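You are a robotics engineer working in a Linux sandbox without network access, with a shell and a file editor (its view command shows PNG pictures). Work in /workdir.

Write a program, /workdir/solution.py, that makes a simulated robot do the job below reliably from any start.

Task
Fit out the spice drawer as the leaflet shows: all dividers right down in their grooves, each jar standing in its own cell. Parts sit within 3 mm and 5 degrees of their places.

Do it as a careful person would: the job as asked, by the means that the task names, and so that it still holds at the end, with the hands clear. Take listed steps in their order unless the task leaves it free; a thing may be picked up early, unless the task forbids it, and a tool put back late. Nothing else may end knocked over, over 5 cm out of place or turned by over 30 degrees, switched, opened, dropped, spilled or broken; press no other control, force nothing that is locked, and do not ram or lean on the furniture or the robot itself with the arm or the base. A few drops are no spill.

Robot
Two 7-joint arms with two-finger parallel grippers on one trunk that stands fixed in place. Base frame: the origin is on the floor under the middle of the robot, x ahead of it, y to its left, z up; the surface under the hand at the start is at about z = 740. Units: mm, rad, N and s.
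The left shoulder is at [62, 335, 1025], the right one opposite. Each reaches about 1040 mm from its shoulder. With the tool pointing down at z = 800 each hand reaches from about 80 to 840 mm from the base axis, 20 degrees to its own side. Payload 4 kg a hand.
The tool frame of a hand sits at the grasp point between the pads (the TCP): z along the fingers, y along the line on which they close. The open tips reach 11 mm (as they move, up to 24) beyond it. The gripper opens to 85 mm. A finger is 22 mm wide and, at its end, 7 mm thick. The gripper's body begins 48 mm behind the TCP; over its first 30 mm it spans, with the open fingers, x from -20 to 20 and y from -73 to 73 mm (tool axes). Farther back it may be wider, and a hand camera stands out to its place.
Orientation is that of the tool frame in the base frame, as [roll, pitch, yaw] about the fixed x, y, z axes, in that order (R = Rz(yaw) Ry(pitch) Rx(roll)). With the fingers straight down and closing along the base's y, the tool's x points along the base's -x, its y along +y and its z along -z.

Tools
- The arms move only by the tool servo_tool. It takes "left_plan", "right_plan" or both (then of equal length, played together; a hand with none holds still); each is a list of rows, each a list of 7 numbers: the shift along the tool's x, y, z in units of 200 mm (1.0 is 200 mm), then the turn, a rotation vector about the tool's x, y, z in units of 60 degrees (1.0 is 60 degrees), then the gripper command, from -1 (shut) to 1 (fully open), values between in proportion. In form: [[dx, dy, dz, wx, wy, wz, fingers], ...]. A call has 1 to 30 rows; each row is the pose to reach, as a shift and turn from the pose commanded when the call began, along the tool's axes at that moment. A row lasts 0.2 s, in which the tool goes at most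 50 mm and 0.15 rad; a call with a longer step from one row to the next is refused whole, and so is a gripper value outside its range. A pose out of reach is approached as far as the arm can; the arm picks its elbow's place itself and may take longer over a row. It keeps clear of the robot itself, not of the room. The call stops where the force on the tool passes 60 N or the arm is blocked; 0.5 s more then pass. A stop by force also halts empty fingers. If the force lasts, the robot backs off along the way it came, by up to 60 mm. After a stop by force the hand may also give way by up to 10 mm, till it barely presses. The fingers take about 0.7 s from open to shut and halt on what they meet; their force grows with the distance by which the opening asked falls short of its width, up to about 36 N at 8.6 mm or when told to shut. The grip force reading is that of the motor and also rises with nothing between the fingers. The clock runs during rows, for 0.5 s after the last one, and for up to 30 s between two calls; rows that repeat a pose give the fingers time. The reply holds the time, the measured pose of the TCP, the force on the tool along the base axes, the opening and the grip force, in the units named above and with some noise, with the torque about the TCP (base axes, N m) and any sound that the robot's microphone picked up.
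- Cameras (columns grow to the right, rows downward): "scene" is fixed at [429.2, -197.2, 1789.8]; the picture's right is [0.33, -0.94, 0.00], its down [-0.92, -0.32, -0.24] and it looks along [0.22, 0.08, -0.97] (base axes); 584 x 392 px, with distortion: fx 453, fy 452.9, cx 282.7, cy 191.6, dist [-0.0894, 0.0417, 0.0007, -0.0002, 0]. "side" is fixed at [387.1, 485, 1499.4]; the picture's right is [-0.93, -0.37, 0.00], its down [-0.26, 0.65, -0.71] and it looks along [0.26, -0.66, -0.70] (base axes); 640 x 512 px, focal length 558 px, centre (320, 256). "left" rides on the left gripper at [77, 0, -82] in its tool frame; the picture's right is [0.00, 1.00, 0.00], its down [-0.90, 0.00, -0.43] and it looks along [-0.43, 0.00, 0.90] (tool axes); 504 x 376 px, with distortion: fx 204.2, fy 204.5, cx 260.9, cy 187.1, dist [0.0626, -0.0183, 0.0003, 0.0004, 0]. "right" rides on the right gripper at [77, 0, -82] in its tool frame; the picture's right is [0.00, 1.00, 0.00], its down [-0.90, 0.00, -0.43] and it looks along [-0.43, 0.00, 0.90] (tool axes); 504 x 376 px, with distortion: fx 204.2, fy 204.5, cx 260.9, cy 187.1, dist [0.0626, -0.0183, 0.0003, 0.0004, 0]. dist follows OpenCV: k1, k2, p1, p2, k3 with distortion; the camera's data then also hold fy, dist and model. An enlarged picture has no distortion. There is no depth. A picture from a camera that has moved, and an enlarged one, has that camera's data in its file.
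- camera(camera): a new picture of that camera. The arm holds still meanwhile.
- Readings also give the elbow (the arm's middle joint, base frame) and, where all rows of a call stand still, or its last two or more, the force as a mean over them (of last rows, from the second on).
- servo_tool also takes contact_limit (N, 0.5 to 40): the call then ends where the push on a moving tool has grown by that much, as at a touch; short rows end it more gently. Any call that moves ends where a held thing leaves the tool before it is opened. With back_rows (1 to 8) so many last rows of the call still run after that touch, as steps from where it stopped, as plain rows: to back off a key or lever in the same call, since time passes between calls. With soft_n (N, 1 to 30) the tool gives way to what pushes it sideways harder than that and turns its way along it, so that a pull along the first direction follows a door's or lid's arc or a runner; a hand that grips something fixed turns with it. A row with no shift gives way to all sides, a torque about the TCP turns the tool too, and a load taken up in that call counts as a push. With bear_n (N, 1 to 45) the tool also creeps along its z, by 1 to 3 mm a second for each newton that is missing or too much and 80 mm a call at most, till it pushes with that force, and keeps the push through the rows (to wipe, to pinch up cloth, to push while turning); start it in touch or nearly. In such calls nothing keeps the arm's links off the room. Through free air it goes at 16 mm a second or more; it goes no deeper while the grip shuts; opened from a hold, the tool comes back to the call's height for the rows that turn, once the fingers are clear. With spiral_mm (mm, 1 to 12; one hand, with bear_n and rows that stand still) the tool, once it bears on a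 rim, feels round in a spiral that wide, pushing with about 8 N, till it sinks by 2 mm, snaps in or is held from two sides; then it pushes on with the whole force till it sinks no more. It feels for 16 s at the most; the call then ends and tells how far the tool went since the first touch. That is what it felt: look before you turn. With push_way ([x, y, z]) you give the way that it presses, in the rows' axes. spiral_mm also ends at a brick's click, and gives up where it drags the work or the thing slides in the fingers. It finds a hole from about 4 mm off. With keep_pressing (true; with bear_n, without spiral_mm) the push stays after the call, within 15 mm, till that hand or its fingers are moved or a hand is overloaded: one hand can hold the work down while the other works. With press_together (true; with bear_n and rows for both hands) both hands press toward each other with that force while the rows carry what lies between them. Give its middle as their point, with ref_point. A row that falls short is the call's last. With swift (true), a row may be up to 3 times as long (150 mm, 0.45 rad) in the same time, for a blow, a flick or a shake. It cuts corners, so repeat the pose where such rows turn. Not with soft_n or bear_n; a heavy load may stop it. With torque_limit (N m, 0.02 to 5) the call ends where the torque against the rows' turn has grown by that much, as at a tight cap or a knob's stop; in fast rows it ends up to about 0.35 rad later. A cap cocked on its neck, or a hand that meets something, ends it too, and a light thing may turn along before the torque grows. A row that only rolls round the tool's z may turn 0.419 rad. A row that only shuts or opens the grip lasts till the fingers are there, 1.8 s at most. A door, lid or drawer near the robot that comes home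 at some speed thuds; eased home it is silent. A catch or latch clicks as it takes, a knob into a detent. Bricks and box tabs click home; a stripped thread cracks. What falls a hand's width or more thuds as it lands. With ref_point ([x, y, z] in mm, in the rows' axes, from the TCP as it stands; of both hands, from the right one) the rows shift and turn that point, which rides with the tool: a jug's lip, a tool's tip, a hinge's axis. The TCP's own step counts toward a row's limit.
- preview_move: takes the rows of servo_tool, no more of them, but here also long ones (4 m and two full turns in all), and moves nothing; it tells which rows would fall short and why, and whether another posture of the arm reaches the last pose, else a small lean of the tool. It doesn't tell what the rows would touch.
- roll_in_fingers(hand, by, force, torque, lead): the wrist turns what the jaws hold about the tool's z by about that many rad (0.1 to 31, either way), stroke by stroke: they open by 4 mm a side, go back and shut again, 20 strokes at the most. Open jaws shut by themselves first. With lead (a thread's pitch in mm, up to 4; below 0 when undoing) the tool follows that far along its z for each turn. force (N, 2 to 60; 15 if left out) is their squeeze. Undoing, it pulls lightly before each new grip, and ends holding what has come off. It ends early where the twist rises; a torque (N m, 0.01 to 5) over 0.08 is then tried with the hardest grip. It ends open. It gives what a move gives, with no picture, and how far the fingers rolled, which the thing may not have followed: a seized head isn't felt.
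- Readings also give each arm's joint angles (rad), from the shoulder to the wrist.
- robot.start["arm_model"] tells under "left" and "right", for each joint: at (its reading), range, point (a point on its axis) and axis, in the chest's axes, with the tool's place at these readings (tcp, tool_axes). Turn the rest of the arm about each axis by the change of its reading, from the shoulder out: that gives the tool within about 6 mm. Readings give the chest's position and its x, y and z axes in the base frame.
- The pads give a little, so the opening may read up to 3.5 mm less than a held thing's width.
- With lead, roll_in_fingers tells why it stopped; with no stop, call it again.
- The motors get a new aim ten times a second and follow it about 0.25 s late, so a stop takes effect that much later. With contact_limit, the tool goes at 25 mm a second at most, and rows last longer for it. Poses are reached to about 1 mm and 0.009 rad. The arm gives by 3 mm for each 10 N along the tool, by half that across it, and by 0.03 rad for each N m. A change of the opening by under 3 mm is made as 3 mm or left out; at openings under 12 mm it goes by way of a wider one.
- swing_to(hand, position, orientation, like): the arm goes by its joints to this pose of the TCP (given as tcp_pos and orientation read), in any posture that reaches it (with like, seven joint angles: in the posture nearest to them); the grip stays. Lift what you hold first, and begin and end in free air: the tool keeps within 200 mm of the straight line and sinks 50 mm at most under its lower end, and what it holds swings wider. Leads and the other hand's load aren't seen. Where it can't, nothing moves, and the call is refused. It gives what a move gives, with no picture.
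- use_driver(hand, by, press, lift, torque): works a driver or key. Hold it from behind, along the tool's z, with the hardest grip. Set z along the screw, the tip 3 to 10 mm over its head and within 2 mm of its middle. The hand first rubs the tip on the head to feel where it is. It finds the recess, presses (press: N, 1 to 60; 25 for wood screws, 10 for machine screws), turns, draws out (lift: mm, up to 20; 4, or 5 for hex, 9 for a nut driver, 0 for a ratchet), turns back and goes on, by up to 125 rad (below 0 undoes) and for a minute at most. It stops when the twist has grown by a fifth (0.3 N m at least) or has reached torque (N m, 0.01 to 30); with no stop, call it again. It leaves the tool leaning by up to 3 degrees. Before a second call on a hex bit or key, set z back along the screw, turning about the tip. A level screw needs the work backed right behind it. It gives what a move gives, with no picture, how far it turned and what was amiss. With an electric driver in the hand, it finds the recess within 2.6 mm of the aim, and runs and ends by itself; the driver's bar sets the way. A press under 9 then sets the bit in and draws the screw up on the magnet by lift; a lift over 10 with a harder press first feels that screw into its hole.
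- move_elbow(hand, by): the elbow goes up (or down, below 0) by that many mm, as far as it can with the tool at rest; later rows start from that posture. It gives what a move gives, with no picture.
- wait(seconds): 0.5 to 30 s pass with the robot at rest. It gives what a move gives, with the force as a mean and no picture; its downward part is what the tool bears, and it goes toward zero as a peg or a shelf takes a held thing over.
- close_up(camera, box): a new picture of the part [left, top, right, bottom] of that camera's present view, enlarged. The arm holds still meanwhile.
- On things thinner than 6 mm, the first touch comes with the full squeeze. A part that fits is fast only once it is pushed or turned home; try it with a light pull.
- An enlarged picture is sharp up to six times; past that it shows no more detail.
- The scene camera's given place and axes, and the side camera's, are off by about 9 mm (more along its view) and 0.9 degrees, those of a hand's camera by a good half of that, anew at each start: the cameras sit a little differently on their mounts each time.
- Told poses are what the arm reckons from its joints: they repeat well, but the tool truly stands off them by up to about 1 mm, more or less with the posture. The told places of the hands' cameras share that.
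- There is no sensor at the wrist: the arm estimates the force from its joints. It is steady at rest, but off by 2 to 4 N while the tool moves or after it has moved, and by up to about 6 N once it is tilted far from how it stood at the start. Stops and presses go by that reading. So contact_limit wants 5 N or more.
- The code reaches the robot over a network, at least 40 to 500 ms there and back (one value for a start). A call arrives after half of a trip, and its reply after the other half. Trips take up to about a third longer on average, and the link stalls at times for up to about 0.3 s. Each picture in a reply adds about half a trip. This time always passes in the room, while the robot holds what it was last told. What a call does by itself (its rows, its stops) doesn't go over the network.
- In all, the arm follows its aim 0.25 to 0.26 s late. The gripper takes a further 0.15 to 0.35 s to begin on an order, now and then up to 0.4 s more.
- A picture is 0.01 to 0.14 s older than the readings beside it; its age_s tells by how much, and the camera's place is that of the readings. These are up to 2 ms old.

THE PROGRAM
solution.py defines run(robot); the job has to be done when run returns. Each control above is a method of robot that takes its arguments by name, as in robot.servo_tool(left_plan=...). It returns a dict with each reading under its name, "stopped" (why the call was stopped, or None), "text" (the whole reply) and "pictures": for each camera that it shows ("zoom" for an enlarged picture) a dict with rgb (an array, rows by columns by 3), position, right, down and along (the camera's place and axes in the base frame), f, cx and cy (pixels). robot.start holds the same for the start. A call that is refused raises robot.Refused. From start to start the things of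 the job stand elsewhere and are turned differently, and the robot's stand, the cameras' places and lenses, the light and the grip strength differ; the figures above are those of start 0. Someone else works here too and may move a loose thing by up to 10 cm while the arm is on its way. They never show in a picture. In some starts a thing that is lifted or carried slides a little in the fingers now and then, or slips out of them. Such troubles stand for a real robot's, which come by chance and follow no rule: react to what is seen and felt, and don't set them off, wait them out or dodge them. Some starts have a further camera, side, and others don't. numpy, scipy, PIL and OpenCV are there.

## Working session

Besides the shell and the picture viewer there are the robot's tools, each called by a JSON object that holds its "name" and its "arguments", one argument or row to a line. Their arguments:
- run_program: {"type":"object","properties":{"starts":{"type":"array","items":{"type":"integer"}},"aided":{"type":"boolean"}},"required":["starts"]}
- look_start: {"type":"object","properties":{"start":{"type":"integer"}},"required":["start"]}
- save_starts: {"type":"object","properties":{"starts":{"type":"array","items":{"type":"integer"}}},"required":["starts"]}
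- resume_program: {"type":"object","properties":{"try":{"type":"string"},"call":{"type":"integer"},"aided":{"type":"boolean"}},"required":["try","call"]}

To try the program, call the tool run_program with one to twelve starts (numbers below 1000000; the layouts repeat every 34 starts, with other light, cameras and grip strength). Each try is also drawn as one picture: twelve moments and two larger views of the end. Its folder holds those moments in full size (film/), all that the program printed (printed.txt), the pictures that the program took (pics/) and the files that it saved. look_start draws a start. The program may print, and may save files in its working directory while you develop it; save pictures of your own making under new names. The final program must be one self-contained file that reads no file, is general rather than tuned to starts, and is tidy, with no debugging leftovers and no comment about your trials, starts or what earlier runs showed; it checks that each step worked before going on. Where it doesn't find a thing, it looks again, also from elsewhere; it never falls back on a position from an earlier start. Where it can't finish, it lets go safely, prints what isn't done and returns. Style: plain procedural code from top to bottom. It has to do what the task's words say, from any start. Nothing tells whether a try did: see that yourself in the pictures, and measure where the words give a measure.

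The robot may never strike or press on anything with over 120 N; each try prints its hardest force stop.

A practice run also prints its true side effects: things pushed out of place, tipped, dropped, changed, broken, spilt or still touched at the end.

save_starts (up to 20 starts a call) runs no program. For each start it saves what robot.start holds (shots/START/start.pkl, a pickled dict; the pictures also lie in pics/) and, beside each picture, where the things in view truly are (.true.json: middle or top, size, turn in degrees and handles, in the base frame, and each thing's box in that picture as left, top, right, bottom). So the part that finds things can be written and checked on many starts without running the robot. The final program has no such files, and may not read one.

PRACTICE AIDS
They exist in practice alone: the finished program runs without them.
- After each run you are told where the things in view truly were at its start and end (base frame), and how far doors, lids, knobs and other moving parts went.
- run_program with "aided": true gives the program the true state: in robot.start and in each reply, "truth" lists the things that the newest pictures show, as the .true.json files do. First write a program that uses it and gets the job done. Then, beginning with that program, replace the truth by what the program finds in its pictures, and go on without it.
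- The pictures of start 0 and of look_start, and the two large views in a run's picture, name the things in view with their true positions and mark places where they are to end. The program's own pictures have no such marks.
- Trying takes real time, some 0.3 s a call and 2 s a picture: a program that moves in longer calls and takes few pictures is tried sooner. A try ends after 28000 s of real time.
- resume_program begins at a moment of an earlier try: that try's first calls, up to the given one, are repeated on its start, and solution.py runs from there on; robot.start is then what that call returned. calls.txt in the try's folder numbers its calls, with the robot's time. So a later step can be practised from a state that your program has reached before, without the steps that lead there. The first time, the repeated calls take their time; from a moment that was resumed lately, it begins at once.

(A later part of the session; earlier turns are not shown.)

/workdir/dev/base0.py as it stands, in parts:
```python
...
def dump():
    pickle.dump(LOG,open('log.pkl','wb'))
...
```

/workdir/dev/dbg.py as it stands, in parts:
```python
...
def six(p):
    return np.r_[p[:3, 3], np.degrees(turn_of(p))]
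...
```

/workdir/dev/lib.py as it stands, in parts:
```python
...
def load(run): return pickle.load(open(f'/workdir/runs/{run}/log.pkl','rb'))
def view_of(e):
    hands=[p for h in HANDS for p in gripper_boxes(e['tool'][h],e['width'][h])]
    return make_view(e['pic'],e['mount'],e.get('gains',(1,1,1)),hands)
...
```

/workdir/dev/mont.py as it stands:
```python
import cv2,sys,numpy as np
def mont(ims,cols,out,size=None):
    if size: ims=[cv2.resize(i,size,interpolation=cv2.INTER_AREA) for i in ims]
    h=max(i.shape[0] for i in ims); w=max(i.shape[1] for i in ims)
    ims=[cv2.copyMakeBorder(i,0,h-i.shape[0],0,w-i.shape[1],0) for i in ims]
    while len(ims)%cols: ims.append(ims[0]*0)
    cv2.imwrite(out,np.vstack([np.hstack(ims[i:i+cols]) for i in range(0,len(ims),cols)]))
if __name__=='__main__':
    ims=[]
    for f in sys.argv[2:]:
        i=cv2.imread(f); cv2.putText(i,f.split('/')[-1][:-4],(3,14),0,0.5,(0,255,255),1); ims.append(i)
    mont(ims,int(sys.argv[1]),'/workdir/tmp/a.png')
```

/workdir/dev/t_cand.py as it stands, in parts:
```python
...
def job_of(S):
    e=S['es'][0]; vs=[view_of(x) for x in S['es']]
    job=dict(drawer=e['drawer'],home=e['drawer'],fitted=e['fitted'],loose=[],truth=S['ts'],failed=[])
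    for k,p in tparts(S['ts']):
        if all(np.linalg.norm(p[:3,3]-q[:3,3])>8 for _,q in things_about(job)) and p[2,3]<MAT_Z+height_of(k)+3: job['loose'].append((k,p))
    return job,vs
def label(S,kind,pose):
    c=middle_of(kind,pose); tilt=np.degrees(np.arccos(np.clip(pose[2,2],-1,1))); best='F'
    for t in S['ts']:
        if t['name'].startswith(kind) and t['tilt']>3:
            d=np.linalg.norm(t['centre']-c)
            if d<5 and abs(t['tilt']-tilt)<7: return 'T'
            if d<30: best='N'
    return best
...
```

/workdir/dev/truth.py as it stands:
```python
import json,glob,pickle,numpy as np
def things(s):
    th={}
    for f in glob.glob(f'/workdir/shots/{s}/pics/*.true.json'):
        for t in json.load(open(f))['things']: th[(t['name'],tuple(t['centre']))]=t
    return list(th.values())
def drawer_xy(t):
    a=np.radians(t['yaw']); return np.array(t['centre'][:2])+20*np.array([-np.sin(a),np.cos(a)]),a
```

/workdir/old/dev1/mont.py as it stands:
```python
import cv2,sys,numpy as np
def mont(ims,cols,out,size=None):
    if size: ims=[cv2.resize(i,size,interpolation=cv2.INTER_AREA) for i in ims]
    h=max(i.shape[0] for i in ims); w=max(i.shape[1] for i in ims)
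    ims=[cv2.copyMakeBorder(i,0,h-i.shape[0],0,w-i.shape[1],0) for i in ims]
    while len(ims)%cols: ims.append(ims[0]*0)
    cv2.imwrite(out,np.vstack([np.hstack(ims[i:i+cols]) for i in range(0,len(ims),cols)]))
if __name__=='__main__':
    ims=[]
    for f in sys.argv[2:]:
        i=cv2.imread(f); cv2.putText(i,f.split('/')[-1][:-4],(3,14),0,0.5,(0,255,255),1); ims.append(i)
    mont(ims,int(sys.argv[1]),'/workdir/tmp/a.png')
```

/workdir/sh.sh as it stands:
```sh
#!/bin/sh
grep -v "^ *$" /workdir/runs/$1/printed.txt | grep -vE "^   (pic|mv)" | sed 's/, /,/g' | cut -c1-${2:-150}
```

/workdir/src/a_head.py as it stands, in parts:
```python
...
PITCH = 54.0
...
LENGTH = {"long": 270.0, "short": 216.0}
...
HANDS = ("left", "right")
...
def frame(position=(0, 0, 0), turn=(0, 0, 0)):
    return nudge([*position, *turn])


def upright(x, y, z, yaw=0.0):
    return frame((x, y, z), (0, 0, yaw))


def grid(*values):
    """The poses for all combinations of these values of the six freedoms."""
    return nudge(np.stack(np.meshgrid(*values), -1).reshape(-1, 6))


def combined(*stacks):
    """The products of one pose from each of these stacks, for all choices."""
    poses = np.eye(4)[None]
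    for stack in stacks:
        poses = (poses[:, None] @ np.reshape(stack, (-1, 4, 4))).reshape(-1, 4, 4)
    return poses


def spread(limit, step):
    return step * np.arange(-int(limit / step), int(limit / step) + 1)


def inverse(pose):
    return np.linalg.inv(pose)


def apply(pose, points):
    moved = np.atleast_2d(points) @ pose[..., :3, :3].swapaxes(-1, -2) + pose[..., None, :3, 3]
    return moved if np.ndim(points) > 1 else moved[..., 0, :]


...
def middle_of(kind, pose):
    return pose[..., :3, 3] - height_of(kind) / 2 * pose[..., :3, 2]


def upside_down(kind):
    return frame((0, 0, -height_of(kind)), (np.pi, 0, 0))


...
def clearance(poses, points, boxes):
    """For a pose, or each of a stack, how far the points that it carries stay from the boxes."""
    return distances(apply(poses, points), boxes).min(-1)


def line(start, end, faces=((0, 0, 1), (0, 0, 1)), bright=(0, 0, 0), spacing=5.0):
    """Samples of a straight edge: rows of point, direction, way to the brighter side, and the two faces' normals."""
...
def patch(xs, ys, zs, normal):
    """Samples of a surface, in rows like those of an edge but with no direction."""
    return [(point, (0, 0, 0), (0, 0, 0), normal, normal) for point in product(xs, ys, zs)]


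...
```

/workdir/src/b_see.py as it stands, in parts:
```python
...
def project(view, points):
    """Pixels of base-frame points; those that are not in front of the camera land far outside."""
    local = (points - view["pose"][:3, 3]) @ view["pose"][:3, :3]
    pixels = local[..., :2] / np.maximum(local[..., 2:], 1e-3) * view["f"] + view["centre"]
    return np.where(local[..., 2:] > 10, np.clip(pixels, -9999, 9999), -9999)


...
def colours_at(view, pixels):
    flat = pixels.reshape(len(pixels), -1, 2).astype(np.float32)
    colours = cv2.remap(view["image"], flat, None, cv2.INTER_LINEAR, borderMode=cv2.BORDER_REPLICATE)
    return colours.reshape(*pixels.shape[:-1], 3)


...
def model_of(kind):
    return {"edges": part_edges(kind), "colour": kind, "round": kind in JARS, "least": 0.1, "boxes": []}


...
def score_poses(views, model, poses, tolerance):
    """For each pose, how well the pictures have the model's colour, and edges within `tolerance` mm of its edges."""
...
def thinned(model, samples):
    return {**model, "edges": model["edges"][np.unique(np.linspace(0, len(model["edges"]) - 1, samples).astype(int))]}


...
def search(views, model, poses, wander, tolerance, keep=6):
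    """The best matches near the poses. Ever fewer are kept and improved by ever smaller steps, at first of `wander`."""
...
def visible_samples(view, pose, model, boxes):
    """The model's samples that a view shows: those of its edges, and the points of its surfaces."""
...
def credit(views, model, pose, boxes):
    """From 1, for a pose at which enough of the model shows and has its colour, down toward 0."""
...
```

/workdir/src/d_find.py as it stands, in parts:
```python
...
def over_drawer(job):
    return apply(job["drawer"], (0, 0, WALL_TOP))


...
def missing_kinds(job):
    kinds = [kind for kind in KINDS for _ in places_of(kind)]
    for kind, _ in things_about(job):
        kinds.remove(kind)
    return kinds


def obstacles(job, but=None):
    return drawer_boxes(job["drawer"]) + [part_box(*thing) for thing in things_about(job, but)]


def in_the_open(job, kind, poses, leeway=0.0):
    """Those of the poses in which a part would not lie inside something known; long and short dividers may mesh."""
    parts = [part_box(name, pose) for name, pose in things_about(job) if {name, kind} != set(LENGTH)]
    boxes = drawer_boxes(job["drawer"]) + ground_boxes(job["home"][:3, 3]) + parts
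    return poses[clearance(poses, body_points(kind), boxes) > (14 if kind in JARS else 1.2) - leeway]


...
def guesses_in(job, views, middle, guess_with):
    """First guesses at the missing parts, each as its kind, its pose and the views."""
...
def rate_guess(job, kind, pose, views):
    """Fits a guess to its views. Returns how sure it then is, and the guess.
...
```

```bash
cd /workdir && ./sh.sh 036_start86 150 | awk '/INJECTED short/{p=1} p' | grep -v "^  drawer" | head -48; echo ======; ./sh.sh 036_start91 150 | awk '/INJECTED/{p=1} p' | grep -v "^  drawer\|found .* tilt 0$" | head -50
```

```text
INJECTED short 12 at [711. -49. 933.]
Setback: injected drop.
TROUBLE 590.5 held short
  found mustard [760.7,337.4,842.6,0.0,0.7,0.3] 1.02 true [-0.2,-0.5,1.4] tilt 0
  found parsley [682.6,320.3,842.5,-0.3,0.3,1.9] 0.97 true [-0.4,-0.0,1.5] tilt 0
  found chili [837.1,339.2,842.3,-0.3,0.6,-3.1] 0.95 true [-0.5,-1.0,1.7] tilt 0
  found pepper [607.5,335.3,841.8,-0.2,-0.3,3.3] 0.94 true [0.3,-0.2,2.2] tilt 0
  found short [730.4,-216.1,809.6,-0.1,-0.1,0.8] 0.94 true [-0.4,0.2,0.4] tilt 0
  found short [731.5,-302.6,809.7,0.2,-0.0,0.8] 0.92 true [-0.5,0.5,0.3] tilt 0
  misfit short [-0.01,2.14,4.89,-0.0,0.79,0.13] 0.48 true [8.7,-29.5,29.6] tilt 90
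  misfit short [-0.01,-1.36,-1.09,-0.01,-1.35,-0.37] 0.3 true [8.7,28.1,35.3] tilt 90
  misfit short [0.0,-0.37,-3.26,-0.0,-1.43,0.05] 0.22 true [9.1,81.0,37.4] tilt 90
     not short [616.0,-6.7,837.2,-73.9,72.8,-65.4] 0.48 true [12.7,1.9,99.4] tilt 90
     not short [889.9,92.7,752.5,91.9,-88.9,-52.5] 0.43 true [22.6,142.3,194.0] tilt 0
     not short [869.5,-123.2,810.2,18.7,-18.3,-87.7] 0.52 true [90.7,-140.3,58.8] tilt 0
     not short [869.6,-122.4,809.9,19.0,-18.1,-87.7] 0.52 true [91.2,-140.3,59.8] tilt 0
     not short [892.3,-71.5,752.1,-89.3,-89.9,54.5] 0.42 true [-142.9,-102.3,159.3] tilt 0
     not short [563.3,0.5,846.2,-31.6,-33.5,86.5] 0.59 true [-21.3,-80.4,-67.2] tilt 90
     not short [936.9,45.3,784.0,42.8,43.6,83.2] 0.41 true [23.1,156.5,-180.5] tilt 0
missing ['short']
== short right cost 36.39 tips [31.0,0.0,-30.0] hlc [1.0,15.0,0.0]
  close short [730.8,-302.2,811.0,0.2,0.0,0.8] 0.97 true [0.2,0.1,-1.0] tilt 0
  close short [731.2,-302.6,811.3,0.2,0.0,0.9] 1.0 true [-0.2,0.5,-1.3] tilt 0
  held short change [0.4,-0.7,-0.4,-0.2,0.1,-0.2] 0.89 0.89 true [-0.1,0.7,-0.9] tilt 1
  held short change [1.2,-0.1,-0.2,0.1,0.1,0.2] 0.85 0.85 true [-1.5,0.4,-0.8] tilt 0
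   !CHANGED short divider [685.0,-21.0,834.0] yaw -1.0 tilt 105 [819.0,850.0] from [687.0,-18.0,828.0]
  held short change [-0.9,-0.4,-0.3,0.0,-0.3,0.4] 0.83 0.83 true [0.0,1.4,0.5] tilt 1
  mouth [0.42,1.74,62.23,0.26,-0.48,0.98]
   !CHANGED short divider [685.0,-22.0,828.0] yaw -1.0 tilt 90 [820.0,835.0] from [687.0,-18.0,828.0]
  held short change [-0.3,-0.1,0.1,-0.1,-0.3,-0.1] 0.93 0.92 true [-0.0,1.2,-1.0] tilt 1
  held short change [0.3,0.4,0.9,0.1,0.1,-0.1] 0.83 0.84 true [-0.5,0.8,-1.0] tilt 0
  held short change [0.1,-0.1,-0.4,0.1,0.1,0.1] 0.8 0.8 true [-0.2,1.2,-0.5] tilt 0
  mouth [-0.07,-0.29,51.88,-0.09,0.42,-0.07]
  pressed 42.1 0.0
  pressed 42.2 0.0
  pressed 42.2 0.0
  pressed 42.2 0.0
  held short change [-0.3,0.2,0.3,-0.3,-0.1,-0.2] 0.9 0.9 true [0.0,1.2,-1.0] tilt 0
  held short change [0.2,-0.2,0.1,0.2,0.2,-0.1] 0.85 0.85 true [-0.2,1.0,-1.0] tilt 1
  held short change [0.5,0.1,-1.3,-0.0,0.1,-0.1] 0.81 0.81 true [-0.9,1.2,-0.2] tilt 0
  mouth [0.36,-0.07,52.91,-0.34,0.23,0.15]
  pressed 41.5 0.0
  pressed 41.5 0.0
  pressed 41.5 0.0
  pressed 41.6 0.0
  held short change [-0.4,0.3,0.6,-0.1,-0.2,0.2] 0.88 0.88 true [-0.3,0.6,-0.3] tilt 0
  held short change [-0.1,0.0,1.0,0.1,0.2,-0.1] 0.89 0.88 true [-0.6,0.7,-0.3] tilt 0
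  held short change [0.7,-0.1,-0.6,0.1,0.0,-0.1] 0.81 0.81 true [-0.8,0.4,-0.6] tilt 0
======
INJECTED long 11 at [ 608. -151.  933.]
Setback: injected drop.
TROUBLE 166.2 held long
     not short [471.4,92.8,814.9,-1.4,-1.5,-87.6] 0.45 true [390.8,165.2,-17.8] tilt 0
     not long [702.5,-487.6,809.2,-1.0,0.6,2.3] 0.56 true [-45.4,298.8,24.6] tilt 91
  misfit long [1.48,0.81,-2.37,0.0,0.19,0.23] 0.26 true [-5.7,14.9,9.1] tilt 91
  misfit long [0.96,-0.44,-0.99,-0.0,0.54,-0.02] 0.4 true [-5.1,70.2,7.7] tilt 91
  misfit long [0.64,0.21,4.33,0.0,1.74,0.25] 0.33 true [-3.6,123.5,2.3] tilt 91
  found long [651.1,-218.8,802.1,90.2,-2.7,19.0] 0.89 true [-1.2,-0.7,-0.5] tilt 91
missing []
== long left cost 50.9 tips [-71.0,0.0,-30.0] hlc [3.0,20.0,-0.0]
  close long [634.9,150.6,809.6,-0.1,0.0,2.6] 0.78 true [-0.9,-0.5,0.4] tilt 0
  close long [635.3,150.8,810.0,-0.1,0.2,2.6] 0.83 true [-1.3,-0.7,-0.0] tilt 0
  held long change [-0.9,-0.2,0.5,0.1,-0.1,-0.1] 0.88 0.88 true [-0.7,0.1,-1.1] tilt 0
  held long change [-0.3,0.1,-0.0,0.2,-0.1,0.1] 0.9 0.9 true [-0.2,-0.6,-0.4] tilt 0
   !INHAND long divider [-1.3,0.3,6.4] tilt 5
   !INHAND long divider [-1.3,0.3,6.4] tilt 5
   !INHAND long divider [-1.3,0.3,6.4] tilt 5
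  held long change [-2.9,-0.1,7.1,0.0,-5.3,-0.0] 0.59 0.91 true [-1.0,0.3,-0.8] tilt 5
  mouth [-2.89,-0.26,58.68,0.24,-5.27,-0.1]
  held long change [-0.0,0.2,-0.2,-0.2,-0.2,-0.1] 0.89 0.89 true [-0.6,-0.8,-0.3] tilt 5
  held long change [-0.2,-0.2,-0.0,0.0,0.3,0.2] 0.92 0.91 true [-0.3,-0.3,-0.7] tilt 0
   !INHAND long divider [-0.8,-0.5,6.7] tilt 6
   !INHAND long divider [-0.8,-0.5,6.7] tilt 6
   !INHAND long divider [-0.8,-0.5,6.7] tilt 6
  held long change [-3.3,-0.3,7.1,-0.0,-6.0,-0.3] 0.41 0.88 true [-0.4,-0.2,-0.5] tilt 6
  mouth [-2.98,-0.63,58.49,-0.08,-5.73,-0.34]
  held long change [0.3,0.3,-0.2,-0.1,-0.0,0.0] 0.88 0.88 true [-1.0,-0.1,-0.6] tilt 6
  held long change [0.4,-0.0,0.3,0.1,0.1,0.2] 0.88 0.88 true [-0.4,0.1,-1.1] tilt 0
   !INHAND long divider [-0.9,-0.2,6.3] tilt 5
   !INHAND long divider [-1.9,0.0,6.3] tilt 5
   !INHAND long divider [-1.9,0.0,6.3] tilt 5
  held long change [-3.1,0.1,7.0,0.3,-5.2,-0.0] 0.59 0.93 true [-1.3,-0.2,-0.7] tilt 5
  mouth [-2.67,-0.01,58.68,0.47,-5.13,0.23]
  held long change [0.1,-0.1,-0.6,-0.1,-0.1,-0.1] 0.86 0.87 true [-1.6,-0.0,0.3] tilt 5
Setback: the part cannot be put in as it is held.
TROUBLE 397.0 held long
     not short [469.2,133.3,812.6,0.1,0.4,-87.7] 0.48 true [432.4,166.9,0.2] tilt 0
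     not long [653.7,-503.1,810.3,-0.8,-0.1,2.6] 0.5 true [5.4,312.3,22.9] tilt 91
  misfit long [-0.56,1.18,-0.66,-0.0,1.11,-0.06] 0.2 true [-3.4,15.1,7.3] tilt 91
  misfit long [-0.04,-0.39,2.45,-0.0,0.04,-0.01] 0.32 true [-4.3,70.7,4.2] tilt 91
  misfit long [0.59,-0.45,1.48,-0.01,-0.1,0.32] 0.43 true [-4.3,124.8,5.2] tilt 91
  found long [650.7,-218.6,801.6,90.4,-2.8,19.3] 0.88 true [-0.7,-0.3,-0.2] tilt 91
missing []
== long left cost 47.71 tips [-71.0,0.0,-30.0] hlc [3.0,20.0,-0.0]
  close long [633.5,151.5,807.6,-0.2,-0.1,2.6] 0.89 true [1.5,-0.5,2.4] tilt 0
  close long [633.8,151.6,807.2,-0.1,-0.3,2.6] 0.88 true [1.0,-0.6,2.8] tilt 0
  held long change [1.4,0.4,3.8,-0.1,0.5,-0.2] 0.61 0.9 true [-0.3,-0.2,-0.7] tilt 0
Setback: the other hand does not see the drawer where it should be.
TROUBLE 579.2 held long
```

```bash
cd /workdir && cat > dev/t_8691.py <<'EOF'
exec(open('/workdir/dev/lib.py').read())
rows=[]
for run,t0 in (('036_start86',590),('036_start91',166)):
    L=load(run); idx=[i for i,x in enumerate(L) if x['time']>t0 and x['tag']=='survey' and x['camera'] in HANDS]
    idx=[i for i in idx if i<idx[0]+22]; print(run,[(i,L[i]['camera'][0],int(L[i]['time'])) for i in idx])
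    rows.append(np.hstack([cv2.resize(np.clip(view_of(L[i])['image'],0,255).astype(np.uint8)[:,:,::-1],(504,376)) for i in idx[8:11]]))
    print([ (t['name'],t['centre'],t['yaw'],t['tilt'],t['foot_top_z']) for t in L[idx[10]]['truth'] if t['tilt']>2 or 'drawer' in t['name']])
cv2.imwrite('/workdir/tmp/a.png',np.vstack(rows))
EOF
OMP_NUM_THREADS=1 python3 dev/t_8691.py; cat dev/t_xsec.py dev/t_plans.py | head -70
```

```text
036_start86 [(85, 'l', 621), (86, 'l', 626), (87, 'l', 629), (88, 'r', 645), (89, 'r', 649), (90, 'r', 653), (91, 'r', 667), (92, 'l', 667), (93, 'r', 676), (94, 'r', 681), (95, 'r', 685), (96, 'r', 718), (97, 'r', 723), (98, 'r', 727), (99, 'l', 766), (100, 'l', 776), (101, 'l', 779), (102, 'l', 812), (103, 'l', 817), (104, 'l', 821)]
[('spice drawer', [657.0, -17.0, 800.0], -89.0, 0, [754.0, 846.0]), ('short divider', [687.0, -18.0, 828.0], 1.0, 90, [820.0, 835.0]), ('spice drawer kit board', [727.0, -16.0, 754.0], -89.0, 0, [740.0, 768.0])]
036_start91 [(22, 'l', 193), (23, 'l', 197), (24, 'l', 212), (25, 'r', 234), (26, 'r', 238), (27, 'r', 253), (28, 'r', 274), (29, 'l', 274), (30, 'r', 282), (31, 'r', 288), (32, 'r', 291)]
[('spice drawer', [620.0, -104.0, 800.0], -167.0, 0, [754.0, 846.0]), ('long divider', [645.0, -191.0, 801.0], 10.0, 91, [766.0, 836.0]), ('spice drawer kit board', [644.0, -93.0, 754.0], -87.0, 0, [740.0, 768.0]), ('spice drawer leaflet', [951.0, -13.0, 873.0], -87.0, 0, [740.0, 1005.0])]
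import sys,time
exec(open('/workdir/dev/lib.py').read())
S=pickle.load(open('/workdir/tmp/states.pkl','rb'))
names=sys.argv[1:]
ims=[]
def corners(b):
    p,lo,hi,r=b
    return apply(p,np.array(list(product(*zip(lo,hi)))))
for name,job,n in S:
    if name not in names: continue
    kind,pose=job['loose'][-n]
    ax=pose[:3,0]*(1,1,0); ax/=np.linalg.norm(ax); F=upright(*middle_of(kind,pose)[:2],job['drawer'][2,3],np.arctan2(ax[1],ax[0]))
    im=np.full((420,420,3),255,np.uint8)
    bs=[(b,(150,150,150)) for b in drawer_boxes(job['drawer'])]+[(part_box(*t),(0,130,0)) for t in things_about(job)[:-n]]+[(part_box(*t),(0,0,255)) for t in job['loose'][-n:]]
    for b,c in bs:
        q=apply(inverse(F),corners(b))
        h=cv2.convexHull(np.c_[210+q[:,1]*1.6,150-q[:,2]*1.6].astype(np.int32)); 
        sub=im[:170]; cv2.polylines(sub,[h],True,c,1)
        h=cv2.convexHull(np.c_[210+q[:,1]*0.7,125-q[:,0]*0.7].astype(np.int32)); sub=im[170:]; cv2.polylines(sub,[h],True,c,1)
    cv2.line(im,(0,150),(420,150),(0,0,0)); cv2.putText(im,name,(3,12),0,0.45,(0,0,0)); cv2.rectangle(im,(0,0),(419,419),(0,0,0))
    ims.append(im)
while len(ims)%4: ims.append(np.full((420,420,3),255,np.uint8))
cv2.imwrite('/workdir/tmp/xsec.png',np.vstack([np.hstack(ims[i:i+4]) for i in range(0,len(ims),4)]))
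import sys,time
exec(open('/workdir/dev/lib.py').read())
S=pickle.load(open('/workdir/tmp/states.pkl','rb'))
def desc(pl,kind):
    if not pl: return 'NONE'
    g=pl['grip']; t=pl['part']@pl['righting']@g
    return f"{'hand' if 'meeting' in pl else 'direct'} {pl['cost']:.0f} w {width_in(kind,g):.0f} right {np.degrees(turn_of(pl['righting'])[0]):.0f} tips {np.round(apply(g,(0,0,tip_depth(width_in(kind,g)))))} hlc {np.round(np.degrees(angles_of(t)))}"
if __name__=='__main__':
  for name,job,n in S:
    if sys.argv[1:] and name not in sys.argv[1:]: continue
    job={**job,'failed':[]}
    for kind,pose in job['loose'][-n:]:
        loc=inverse(job['drawer'])@pose
        t=time.time()
        place=[p for k,p in steps_left(job) if k==kind][0]
        pl=plan_direct(job,kind,pose,place) or plan_handover(job,kind,pose,place)
        print(name,kind,'tilt',round(np.degrees(np.arccos(pose[2,2]))),'low',round(lowest_of(kind,pose)-job['drawer'][2,3],1),'->',desc(pl,kind),round(time.time()-t,1))
```

View /workdir/tmp/a.png

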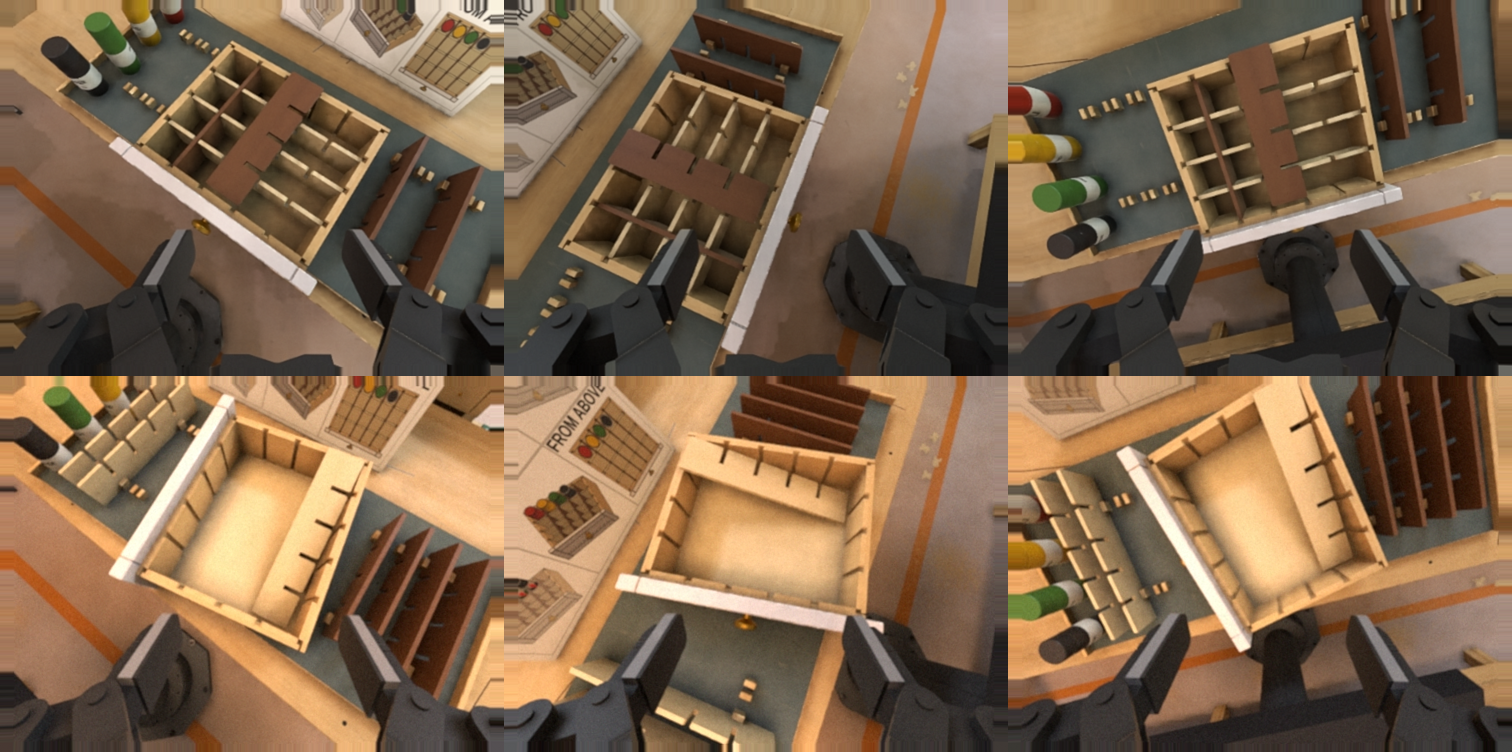

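```bash
cd /workdir && cat > dev/t_86.py <<'EOF'
exec(open('/workdir/dev/lib.py').read())
L=load('036_start86'); e=L[95]; views=[view_of(L[i]) for i in (93,94,95)]
job=dict(drawer=e['drawer'],home=e['drawer'],loose=list(e['loose']),fitted=e['fitted'],stands=[],failed=[],setbacks=1)
print(six(job['drawer']),missing_kinds(job))
c=np.array([687,-18,828.]); 
for sgn in (1,-1):
  for pitch in (0.04,-0.04):
    P=frame(c)@frame(turn=(0,0,np.radians(1)))@frame(turn=(0,pitch,0))@frame(turn=(sgn*np.pi/2,0,0))@frame((0,0,28))
    m,g=rate_guess(job,'short',P,views); print(sgn,pitch,round(m,2),six(g[1]),middle_of('short',g[1]),len(in_the_open(job,'short',g[1][None])),credit(views,model_of('short'),g[1],obstacles(job)))
    if m>0.6: T=g[1]
for v in views:
    pts=visible_samples(v,g[1],model_of('short'),obstacles(job))[1]; col=colours_at(v,project(v,apply(g[1],pts))).mean(0); l=np.log(col+2); print(col,l[0]-l[1],l[2]-l[1],max(l[:2]))
t=time.time(); gs=guesses_in(job,views,over_drawer(job),fallen_guesses); print(len(gs),time.time()-t)
d=[np.linalg.norm(middle_of('short',x[1])-c) for x in gs]; 
for i in np.argsort(d)[:6]: print(round(d[i],1),six(gs[i][1]),round(rate_guess(job,*gs[i])[0],2))
EOF
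OMP_NUM_THREADS=1 python3 dev/t_86.py
```

```text
[678.25 -17.78 753.61   0.     0.   -89.05] ['short']
1 0.04 0.71 [687.51 -47.02 827.91  91.02  -1.51   2.55] [687.18 -19.03 828.41] 1 1
1 -0.04 0.71 [687.47 -47.01 827.85  91.01  -1.6    2.64] [687.14 -19.02 828.35] 1 1
-1 0.04 0.91 [686.93   8.91 828.8  -89.3   -2.49  -1.46] [687.26 -19.09 828.47] 1 1
-1 -0.04 0.91 [686.91   8.91 828.73 -89.32  -2.57  -1.54] [687.24 -19.09 828.41] 1 1
[113.34  77.1   54.05] 0.37710428 -0.34440565 4.747842
[99.43 67.32 49.61] 0.3806076 -0.29510188 4.619386
[113.16  74.42  51.71] 0.41003036 -0.3527379 4.746308
150 38.01214265823364
97.2 [617.76 -16.47 826.46  71.55  72.06  68.68] 0.0
97.2 [561.85 -17.31 829.58 -66.2  -67.74  71.07] 0.0
99.1 [561.5   -1.19 829.58 -66.58 -67.67  71.39] 0.0
99.1 [617.41  -0.3  826.58  71.11  72.23  68.47] 0.0
99.1 [561.42  -1.79 831.54  67.57 -65.05 -71.04] 0.0
99.1 [617.27  -0.68 827.64 -71.99  71.85 -65.8 ] 0.0
```

```bash
cd /workdir && ls dev tmp | tr '\n' ' '; cat > dev/t_86b.py <<'EOF'
exec(open('/workdir/dev/lib.py').read())
L=load('036_start86'); e=L[95]; views=[view_of(L[i]) for i in (93,94,95)]
job=dict(drawer=e['drawer'],home=e['drawer'],loose=list(e['loose']),fitted=e['fitted'],stands=[],failed=[],setbacks=1)
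T=frame((686.93,8.91,828.8),np.radians([-89.3,-2.49,-1.46])); kind='short'
middle=over_drawer(job); centre = upright(*middle[:2], job["drawer"][2, 3])
edge = {**model_of(kind), "edges": np.array(line((-100, 0, 0), (100, 0, 0), spacing=16))}
starts = combined(centre, grid(0, 0, 0, 0, 0, spread(np.pi / 2, 0.065)),grid(spread(160, 40), spread(220, 9), np.arange(6, 120, 14), 0, 0, 0))
t=time.time()
edges = [search(views, edge, starts @ frame(turn=(0, slope, 0)), (15, 5, 8, 0, 0.06, 0.04), 8, keep=40) for slope in spread(0.45, 0.11)]
print(time.time()-t)
for E in edges:
    loc=inverse(T)@E; d=np.hypot(loc[:,1,3],np.minimum(abs(loc[:,2,3]),abs(loc[:,2,3]+56)))+200*np.sqrt(np.clip(1-loc[:,0,0]**2,0,1))/2+np.maximum(0,abs(loc[:,0,3])-40)
    i=d.argmin(); sc=score_poses(views,edge,E,1); print(len(E),i,round(d[i],1),loc[i,:3,3],sc[[0,i,-1]], 'on known', (clearance(E,np.array([(0,0,0.)]),obstacles(job))<3).sum())
print([score_poses(views,edge,(T@frame((0,y,z)))[None],tol) for y in (-3,3) for z in (0,-56) for tol in (8,1)])
rolls = grid(spread(40, 20), 0, 0, np.arange(0, 6.28, 0.26), 0, 0)
poses=in_the_open(job,kind,combined(np.concatenate(edges), rolls),3.7); print(len(poses))
sc=score_poses(views,thinned(model_of(kind),100),poses,6); d=np.linalg.norm(middle_of(kind,poses)-middle_of(kind,T),axis=1)
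print(np.sort(sc)[::-1][[0,100,1000]],d.min(),sc[d<15],score_poses(views,thinned(model_of(kind),100),T[None],6))
EOF
OMP_NUM_THREADS=1 python3 dev/t_86b.py
```

```text
dev: aided1.py base0.py dbg.py ed.py exp_drop.py inj.py lastpics.py lib.py logv.py mont.py plain.py probe.py run2.py run3.py score.py t1.py t2.py t3.py t_67.py t_69.py t_75.py t_86.py t_8691.py t_cal.py t_cal2.py t_cal3.py t_cal4.py t_cal5.py t_cand.py t_cast.py t_cast2.py t_cast3.py t_cast4.py t_cast5.py t_clear.py t_col.py t_col2.py t_col3.py t_drawer.py t_fall.py t_feat.py t_feat2.py t_hand.py t_hold.py t_jar.py t_jar2.py t_m.py t_pd.py t_pd2.py t_pd3.py t_plan.py t_plans.py t_road.py t_set.py t_show.py t_states.py t_survey.py t_wb.py t_why.py t_xsec.py truth.py v0.py  tmp: a.png a.txt b.png c0.txt c1.txt cal_024_start62_right.pkl cal_024_start69_right.pkl cal_030_start68_right.pkl cal_030_start72_left.pkl cal_030_start73_right.pkl calall.pkl cands case_014_start37.pkl case_015_start30.pkl case_015_start31.pkl case_015_start39.pkl cast.pkl e1.py e2.py e3.py e4.py e5.py e6.py e7.py e8.py es67.pkl f1.txt f2.txt feat.pkl h1.txt h2.txt hold.png job75.pkl ls.py ls2.py m0.png m1.png m2.png road.png s0.txt s1.txt s2.txt sets show.png states.pkl t1.py t2.py t3.py t4.py t5.py x.npy xsec.png 29.36846947669983
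40 26 194.4 [-125.68   -4.38   -7.58] [0.69 0.65 0.64] on known 19
40 8 202.2 [-126.71   13.56    7.41] [0.74 0.67 0.64] on known 19
40 8 195.0 [-125.81   -7.08    5.91] [0.76 0.7  0.66] on known 18
40 0 117.5 [  -6.36   -2.99 -170.98] [0.84 0.84 0.71] on known 22
40 5 116.8 [ -10.54   -3.88 -170.55] [0.87 0.84 0.78] on known 23
40 13 121.9 [  17.25   -3.2  -170.24] [0.83 0.78 0.71] on known 18
40 21 195.3 [-125.78   -7.59    5.74] [0.75 0.7  0.68] on known 5
40 29 194.4 [-126.12    4.24    7.07] [0.71 0.69 0.67] on known 2
40 33 190.9 [-126.08    1.8     4.47] [0.71 0.67 0.66] on known 6
[array([0.]), array([0.]), array([0.65]), array([0.44]), array([0.]), array([0.]), array([0.59]), array([0.21])]
20767
[0.99 0.9  0.78] 91.81371008538348 [] [1.26]
```

```bash
cd /workdir && rm dev/t_86b.py; cat dev/t_set.py dev/t_states.py; ls tmp/sets | wc -l; ls tmp/sets | head -5; ls runs/*/log.pkl | wc -l; df -h . | tail -1
```

```text
# builds tmp/sets/*.pkl: view triples with truth, after drops
exec(open('/workdir/dev/lib.py').read())
import os
os.makedirs('/workdir/tmp/sets',exist_ok=True)
n=0
for r in sorted(os.listdir('/workdir/runs')):
    if not r[:3].isdigit() or int(r[:3])<int(sys.argv[1]) or not os.path.exists(f'/workdir/runs/{r}/log.pkl'): continue
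    try: L=load(r)
    except Exception: continue
    i=0; seen=set()
    while i+2<len(L):
        es=L[i:i+3]
        if all(e['tag'] in('survey','drop') and e['camera']==es[0]['camera']!='scene' and e['truth'] for e in es) and not (i+3<len(L) and L[i+3]['camera']==es[0]['camera'] and L[i+3]['tag']==es[0]['tag'] and L[i-1]['camera']!=es[0]['camera'] and 'dist' not in es[0]['pic']) and all(e['pic'].get('dist') is not None for e in es):
            ts={}
            for e in L[max(0,i-3):i+3]:
                if e['tag'] in ('survey','drop') and e['truth']:
                    for t in e['truth']:
                        if not any(u['name']==t['name'] and np.linalg.norm(np.subtract(u['centre'],t['centre']))<3 for u in ts.values()): ts[(t['name'],tuple(t['centre']))]=t
            ts=list(ts.values())
            vs=[view_of(e) for e in es]
            # where the views meet
            e=es[2]; tool=e['tool'][e['camera']]; mid=apply(tool,np.array([77-300*np.sin(.2),0,-82+300*np.cos(.2)]))
            astray=[t for t in ts if t['name'].split()[0] in KINDS and t['tilt']>3]
            key=(tuple(np.round(mid[:2]/100)),tuple(sorted(tuple(np.round(np.array(t['centre'])/4)) for t in astray)))
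            if astray and key not in seen:
                seen.add(key); pickle.dump(dict(es=es,ts=ts,mid=mid),open(f'/workdir/tmp/sets/{r}_{i}.pkl','wb')); n+=1
            i+=3
        else: i+=1
print(n)
# collects true states (fitted poses) from the sets -> tmp/states.pkl
__name__='x'
exec(open('/workdir/dev/t_cand.py').read())
states={}
for f in sorted(os.listdir('/workdir/tmp/cands')):
    S=pickle.load(open('/workdir/tmp/sets/'+f,'rb')); job,vs=job_of(S); C=pickle.load(open('/workdir/tmp/cands/'+f,'rb'))
    n=len(job['loose'])
    for kind,fits in C.items():
        note_parts(job,[(kind,p,vs) for p,m in fits[:40] if m>0.5],0.78)
    new=job['loose'][n:]
    if new:
        key=(f[:11],tuple(np.round(middle_of(*new[0])/20)))
        if key not in states or len(new)>states[key][2]: states[key]=(f[:-4],{k:v for k,v in job.items()},len(new))
pickle.dump(list(states.values()),open('/workdir/tmp/states.pkl','wb'))
107
014_start37_32.pkl
014_start37_35.pkl
014_start37_38.pkl
015_start30_62.pkl
015_start30_65.pkl
121
/dev/vda        252G   15G   67G  19% /
```

```bash
cd /workdir && cat dev/t_cand.py; OMP_NUM_THREADS=1 timeout 550 python3 dev/t_set.py 26; ls tmp/sets | wc -l; ls tmp/sets | cut -c1-3 | uniq -c | tr '\n' ' '
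```

```text
exec(open('/workdir/dev/lib.py').read())
import os
os.makedirs('/workdir/tmp/cands',exist_ok=True)
def job_of(S):
    e=S['es'][0]; vs=[view_of(x) for x in S['es']]
    job=dict(drawer=e['drawer'],home=e['drawer'],fitted=e['fitted'],loose=[],truth=S['ts'],failed=[])
    for k,p in tparts(S['ts']):
        if all(np.linalg.norm(p[:3,3]-q[:3,3])>8 for _,q in things_about(job)) and p[2,3]<MAT_Z+height_of(k)+3: job['loose'].append((k,p))
    return job,vs
def label(S,kind,pose):
    c=middle_of(kind,pose); tilt=np.degrees(np.arccos(np.clip(pose[2,2],-1,1))); best='F'
    for t in S['ts']:
        if t['name'].startswith(kind) and t['tilt']>3:
            d=np.linalg.norm(t['centre']-c)
            if d<5 and abs(t['tilt']-tilt)<7: return 'T'
            if d<30: best='N'
    return best
if __name__=='__main__':
  for f in sorted(os.listdir('/workdir/tmp/sets'))[int(sys.argv[1])::2]:
    if os.path.exists('/workdir/tmp/cands/'+f): continue
    S=pickle.load(open('/workdir/tmp/sets/'+f,'rb')); job,vs=job_of(S); out={}
    kinds={t['name'].split()[0] for t in S['ts'] if t['name'].split()[0] in KINDS and t['tilt']>3}
    for kind in kinds:
        t0=time.time(); model, flip = model_of(kind), frame((0, 0, -height_of(kind)), (np.pi, 0, 0))
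        shifts = grid(spread(PITCH, PITCH) if kind in LENGTH else 0, 0, 0, 0, 0, 0)
        poses = combined(fallen_guesses(job, vs, kind, S['mid']), shifts, [np.eye(4), flip])
        slack = (4, 4, 3, 0.06, 0.06 if kind in JARS else 0.02, 0.03)
        fits = fits_among(vs, model, in_the_open(job, kind, poses, 3), slack, obstacles(job))
        fits=[(p,m) for p,m in fits if m>0.3 and len(in_the_open(job,kind,p[None]))]
        out[kind]=fits; near=[t for t in S['ts'] if t['name'].startswith(kind) and t['tilt']>3 and np.linalg.norm((t['centre']-S['mid'])[:2])<230]
        b={l:max([m for p,m in fits if label(S,kind,p)==l],default=0) for l in 'TNF'}
        print(f[:-4],kind,'near',[t['tilt'] for t in near],' '.join(f'{l}{m:.2f}' for l,m in b.items()),round(time.time()-t0),flush=True)
    pickle.dump(out,open('/workdir/tmp/cands/'+f,'wb'))
243
350
      3 014       9 015      13 016      13 018       3 021       3 024      63 025       3 027       6 028      14 029      61 030      78 031      52 035      29 036 
```

```bash
cd /workdir && cat > dev/t_det.py <<'EOF'
import sys
__name__='x'
exec(open('/workdir/dev/t_cand.py').read())
os.makedirs('/workdir/tmp/det',exist_ok=True)
def starts_of(job,mid):
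    return combined(upright(*mid[:2], job["drawer"][2, 3]), grid(0, 0, 0, 0, 0, spread(np.pi / 2, 0.065)), grid(spread(160, 40), spread(220, 9), np.arange(6, 120, 14), 0, 0, 0))
def edges_for(job,views,kind,mid,var):
    rows=line((-100, 0, 0), (100, 0, 0), spacing=16); slopes=spread(0.45,0.11)
    if var=='c': rows=rows+patch(spread(90,45),[0],[0],(0,0,1))
    if var=='f': rows=rows+line((-100,56,0),(100,56,0),spacing=16)+patch(spread(90,45),[14,42],[0],(0,0,1)); slopes=[0]
    edge={**model_of(kind),'edges':np.array(rows,float)}; st=starts_of(job,mid)
    return np.concatenate([search(views, edge, st @ frame(turn=(0, s, 0)), (15, 5, 8, 0, 0.06, 0.04), 8, keep=40) for s in slopes])
def second(job,views,kind,E,S):
    rolls = grid(spread(40, 20), 0, 0, np.arange(0, 6.28, 0.26), 0, 0)
    poses = in_the_open(job, kind, combined(E, rolls), 3.7)
    poses = search(views, model_of(kind), poses, (12, 3, 3, 0.15, 0.02, 0.02), 6, keep=25)
    poses=combined(poses,grid(spread(PITCH, PITCH), 0, 0, 0, 0, 0),[np.eye(4), upside_down(kind)])
    best=0
    for p in poses:
        if min(np.linalg.norm(t['centre']-middle_of(kind,p)) for t in S['near'])<16:
            m,g=rate_guess(job,kind,p,views)
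            if label(S,kind,g[1])=='T': best=max(best,m)
    return best
def cases():
    out=[]
    for f in sorted(os.listdir('/workdir/tmp/sets')):
        if f[:3]=='035': continue
        S=pickle.load(open('/workdir/tmp/sets/'+f,'rb'))
        for kind in LENGTH:
            near=[t for t in S['ts'] if t['name'].startswith(kind) and t['tilt']>8 and np.linalg.norm((t['centre']-S['mid'])[:2])<190]
            if near: out.append((f,kind,tuple(np.round(np.array(near[0]['centre'])/12))))
    seen={}; 
    for f,k,c in out: seen.setdefault((f[:11],k,c),(f,k))
    return list(seen.values())
if sys.argv[1] in '01':
  C=cases(); print(len(C),flush=True)
  for f,kind in C[int(sys.argv[1])::2]:
    S=pickle.load(open('/workdir/tmp/sets/'+f,'rb')); job,vs=job_of(S); job['setbacks']=1
    S['near']=[t for t in S['ts'] if t['name'].startswith(kind) and t['tilt']>8 and np.linalg.norm((t['centre']-S['mid'])[:2])<190]
    cf=f'/workdir/tmp/det/{kind}{f}'; E=pickle.load(open(cf,'rb')) if os.path.exists(cf) else {}
    res=[]
    for combo in sys.argv[2:]:
        for v in combo:
            if v not in E: E[v]=edges_for(job,vs,kind,S['mid'],v)
        res.append(second(job,vs,kind,np.concatenate([E[v] for v in combo]),S))
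    pickle.dump(E,open(cf,'wb'))
    print(f[:-4],kind,[(t['tilt'],t['centre'][2]) for t in S['near']],' '.join(f'{m:.2f}' for m in res),flush=True)
EOF
(OMP_NUM_THREADS=1 python3 dev/t_det.py 0 e ef cf > tmp/d0.txt 2>&1 &) ; (OMP_NUM_THREADS=1 python3 dev/t_det.py 1 e ef cf > tmp/d1.txt 2>&1 &); sleep 400; cat tmp/d0.txt tmp/d1.txt
```

```text
65
014_start37_38 long [(90, 802.0)] 0.97 0.97 0.97
015_start39_36 long [(95, 803.0)] 0.99 0.99 0.99
018_start15_31 long [(15, 827.0)] 0.91 0.91 0.91
025_start58_165 short [(90, 771.0)] 0.92 0.91 0.91
65
015_start30_68 short [(90, 828.0)] 0.85 0.85 0.86
016_start31_29 long [(93, 803.0)] 0.91 0.91 0.91
024_start69_34 long [(58, 781.0), (9, 782.0)] 0.88 0.88 0.88
025_start58_38 long [(90, 832.0)] 0.48 0.48 0.48
```

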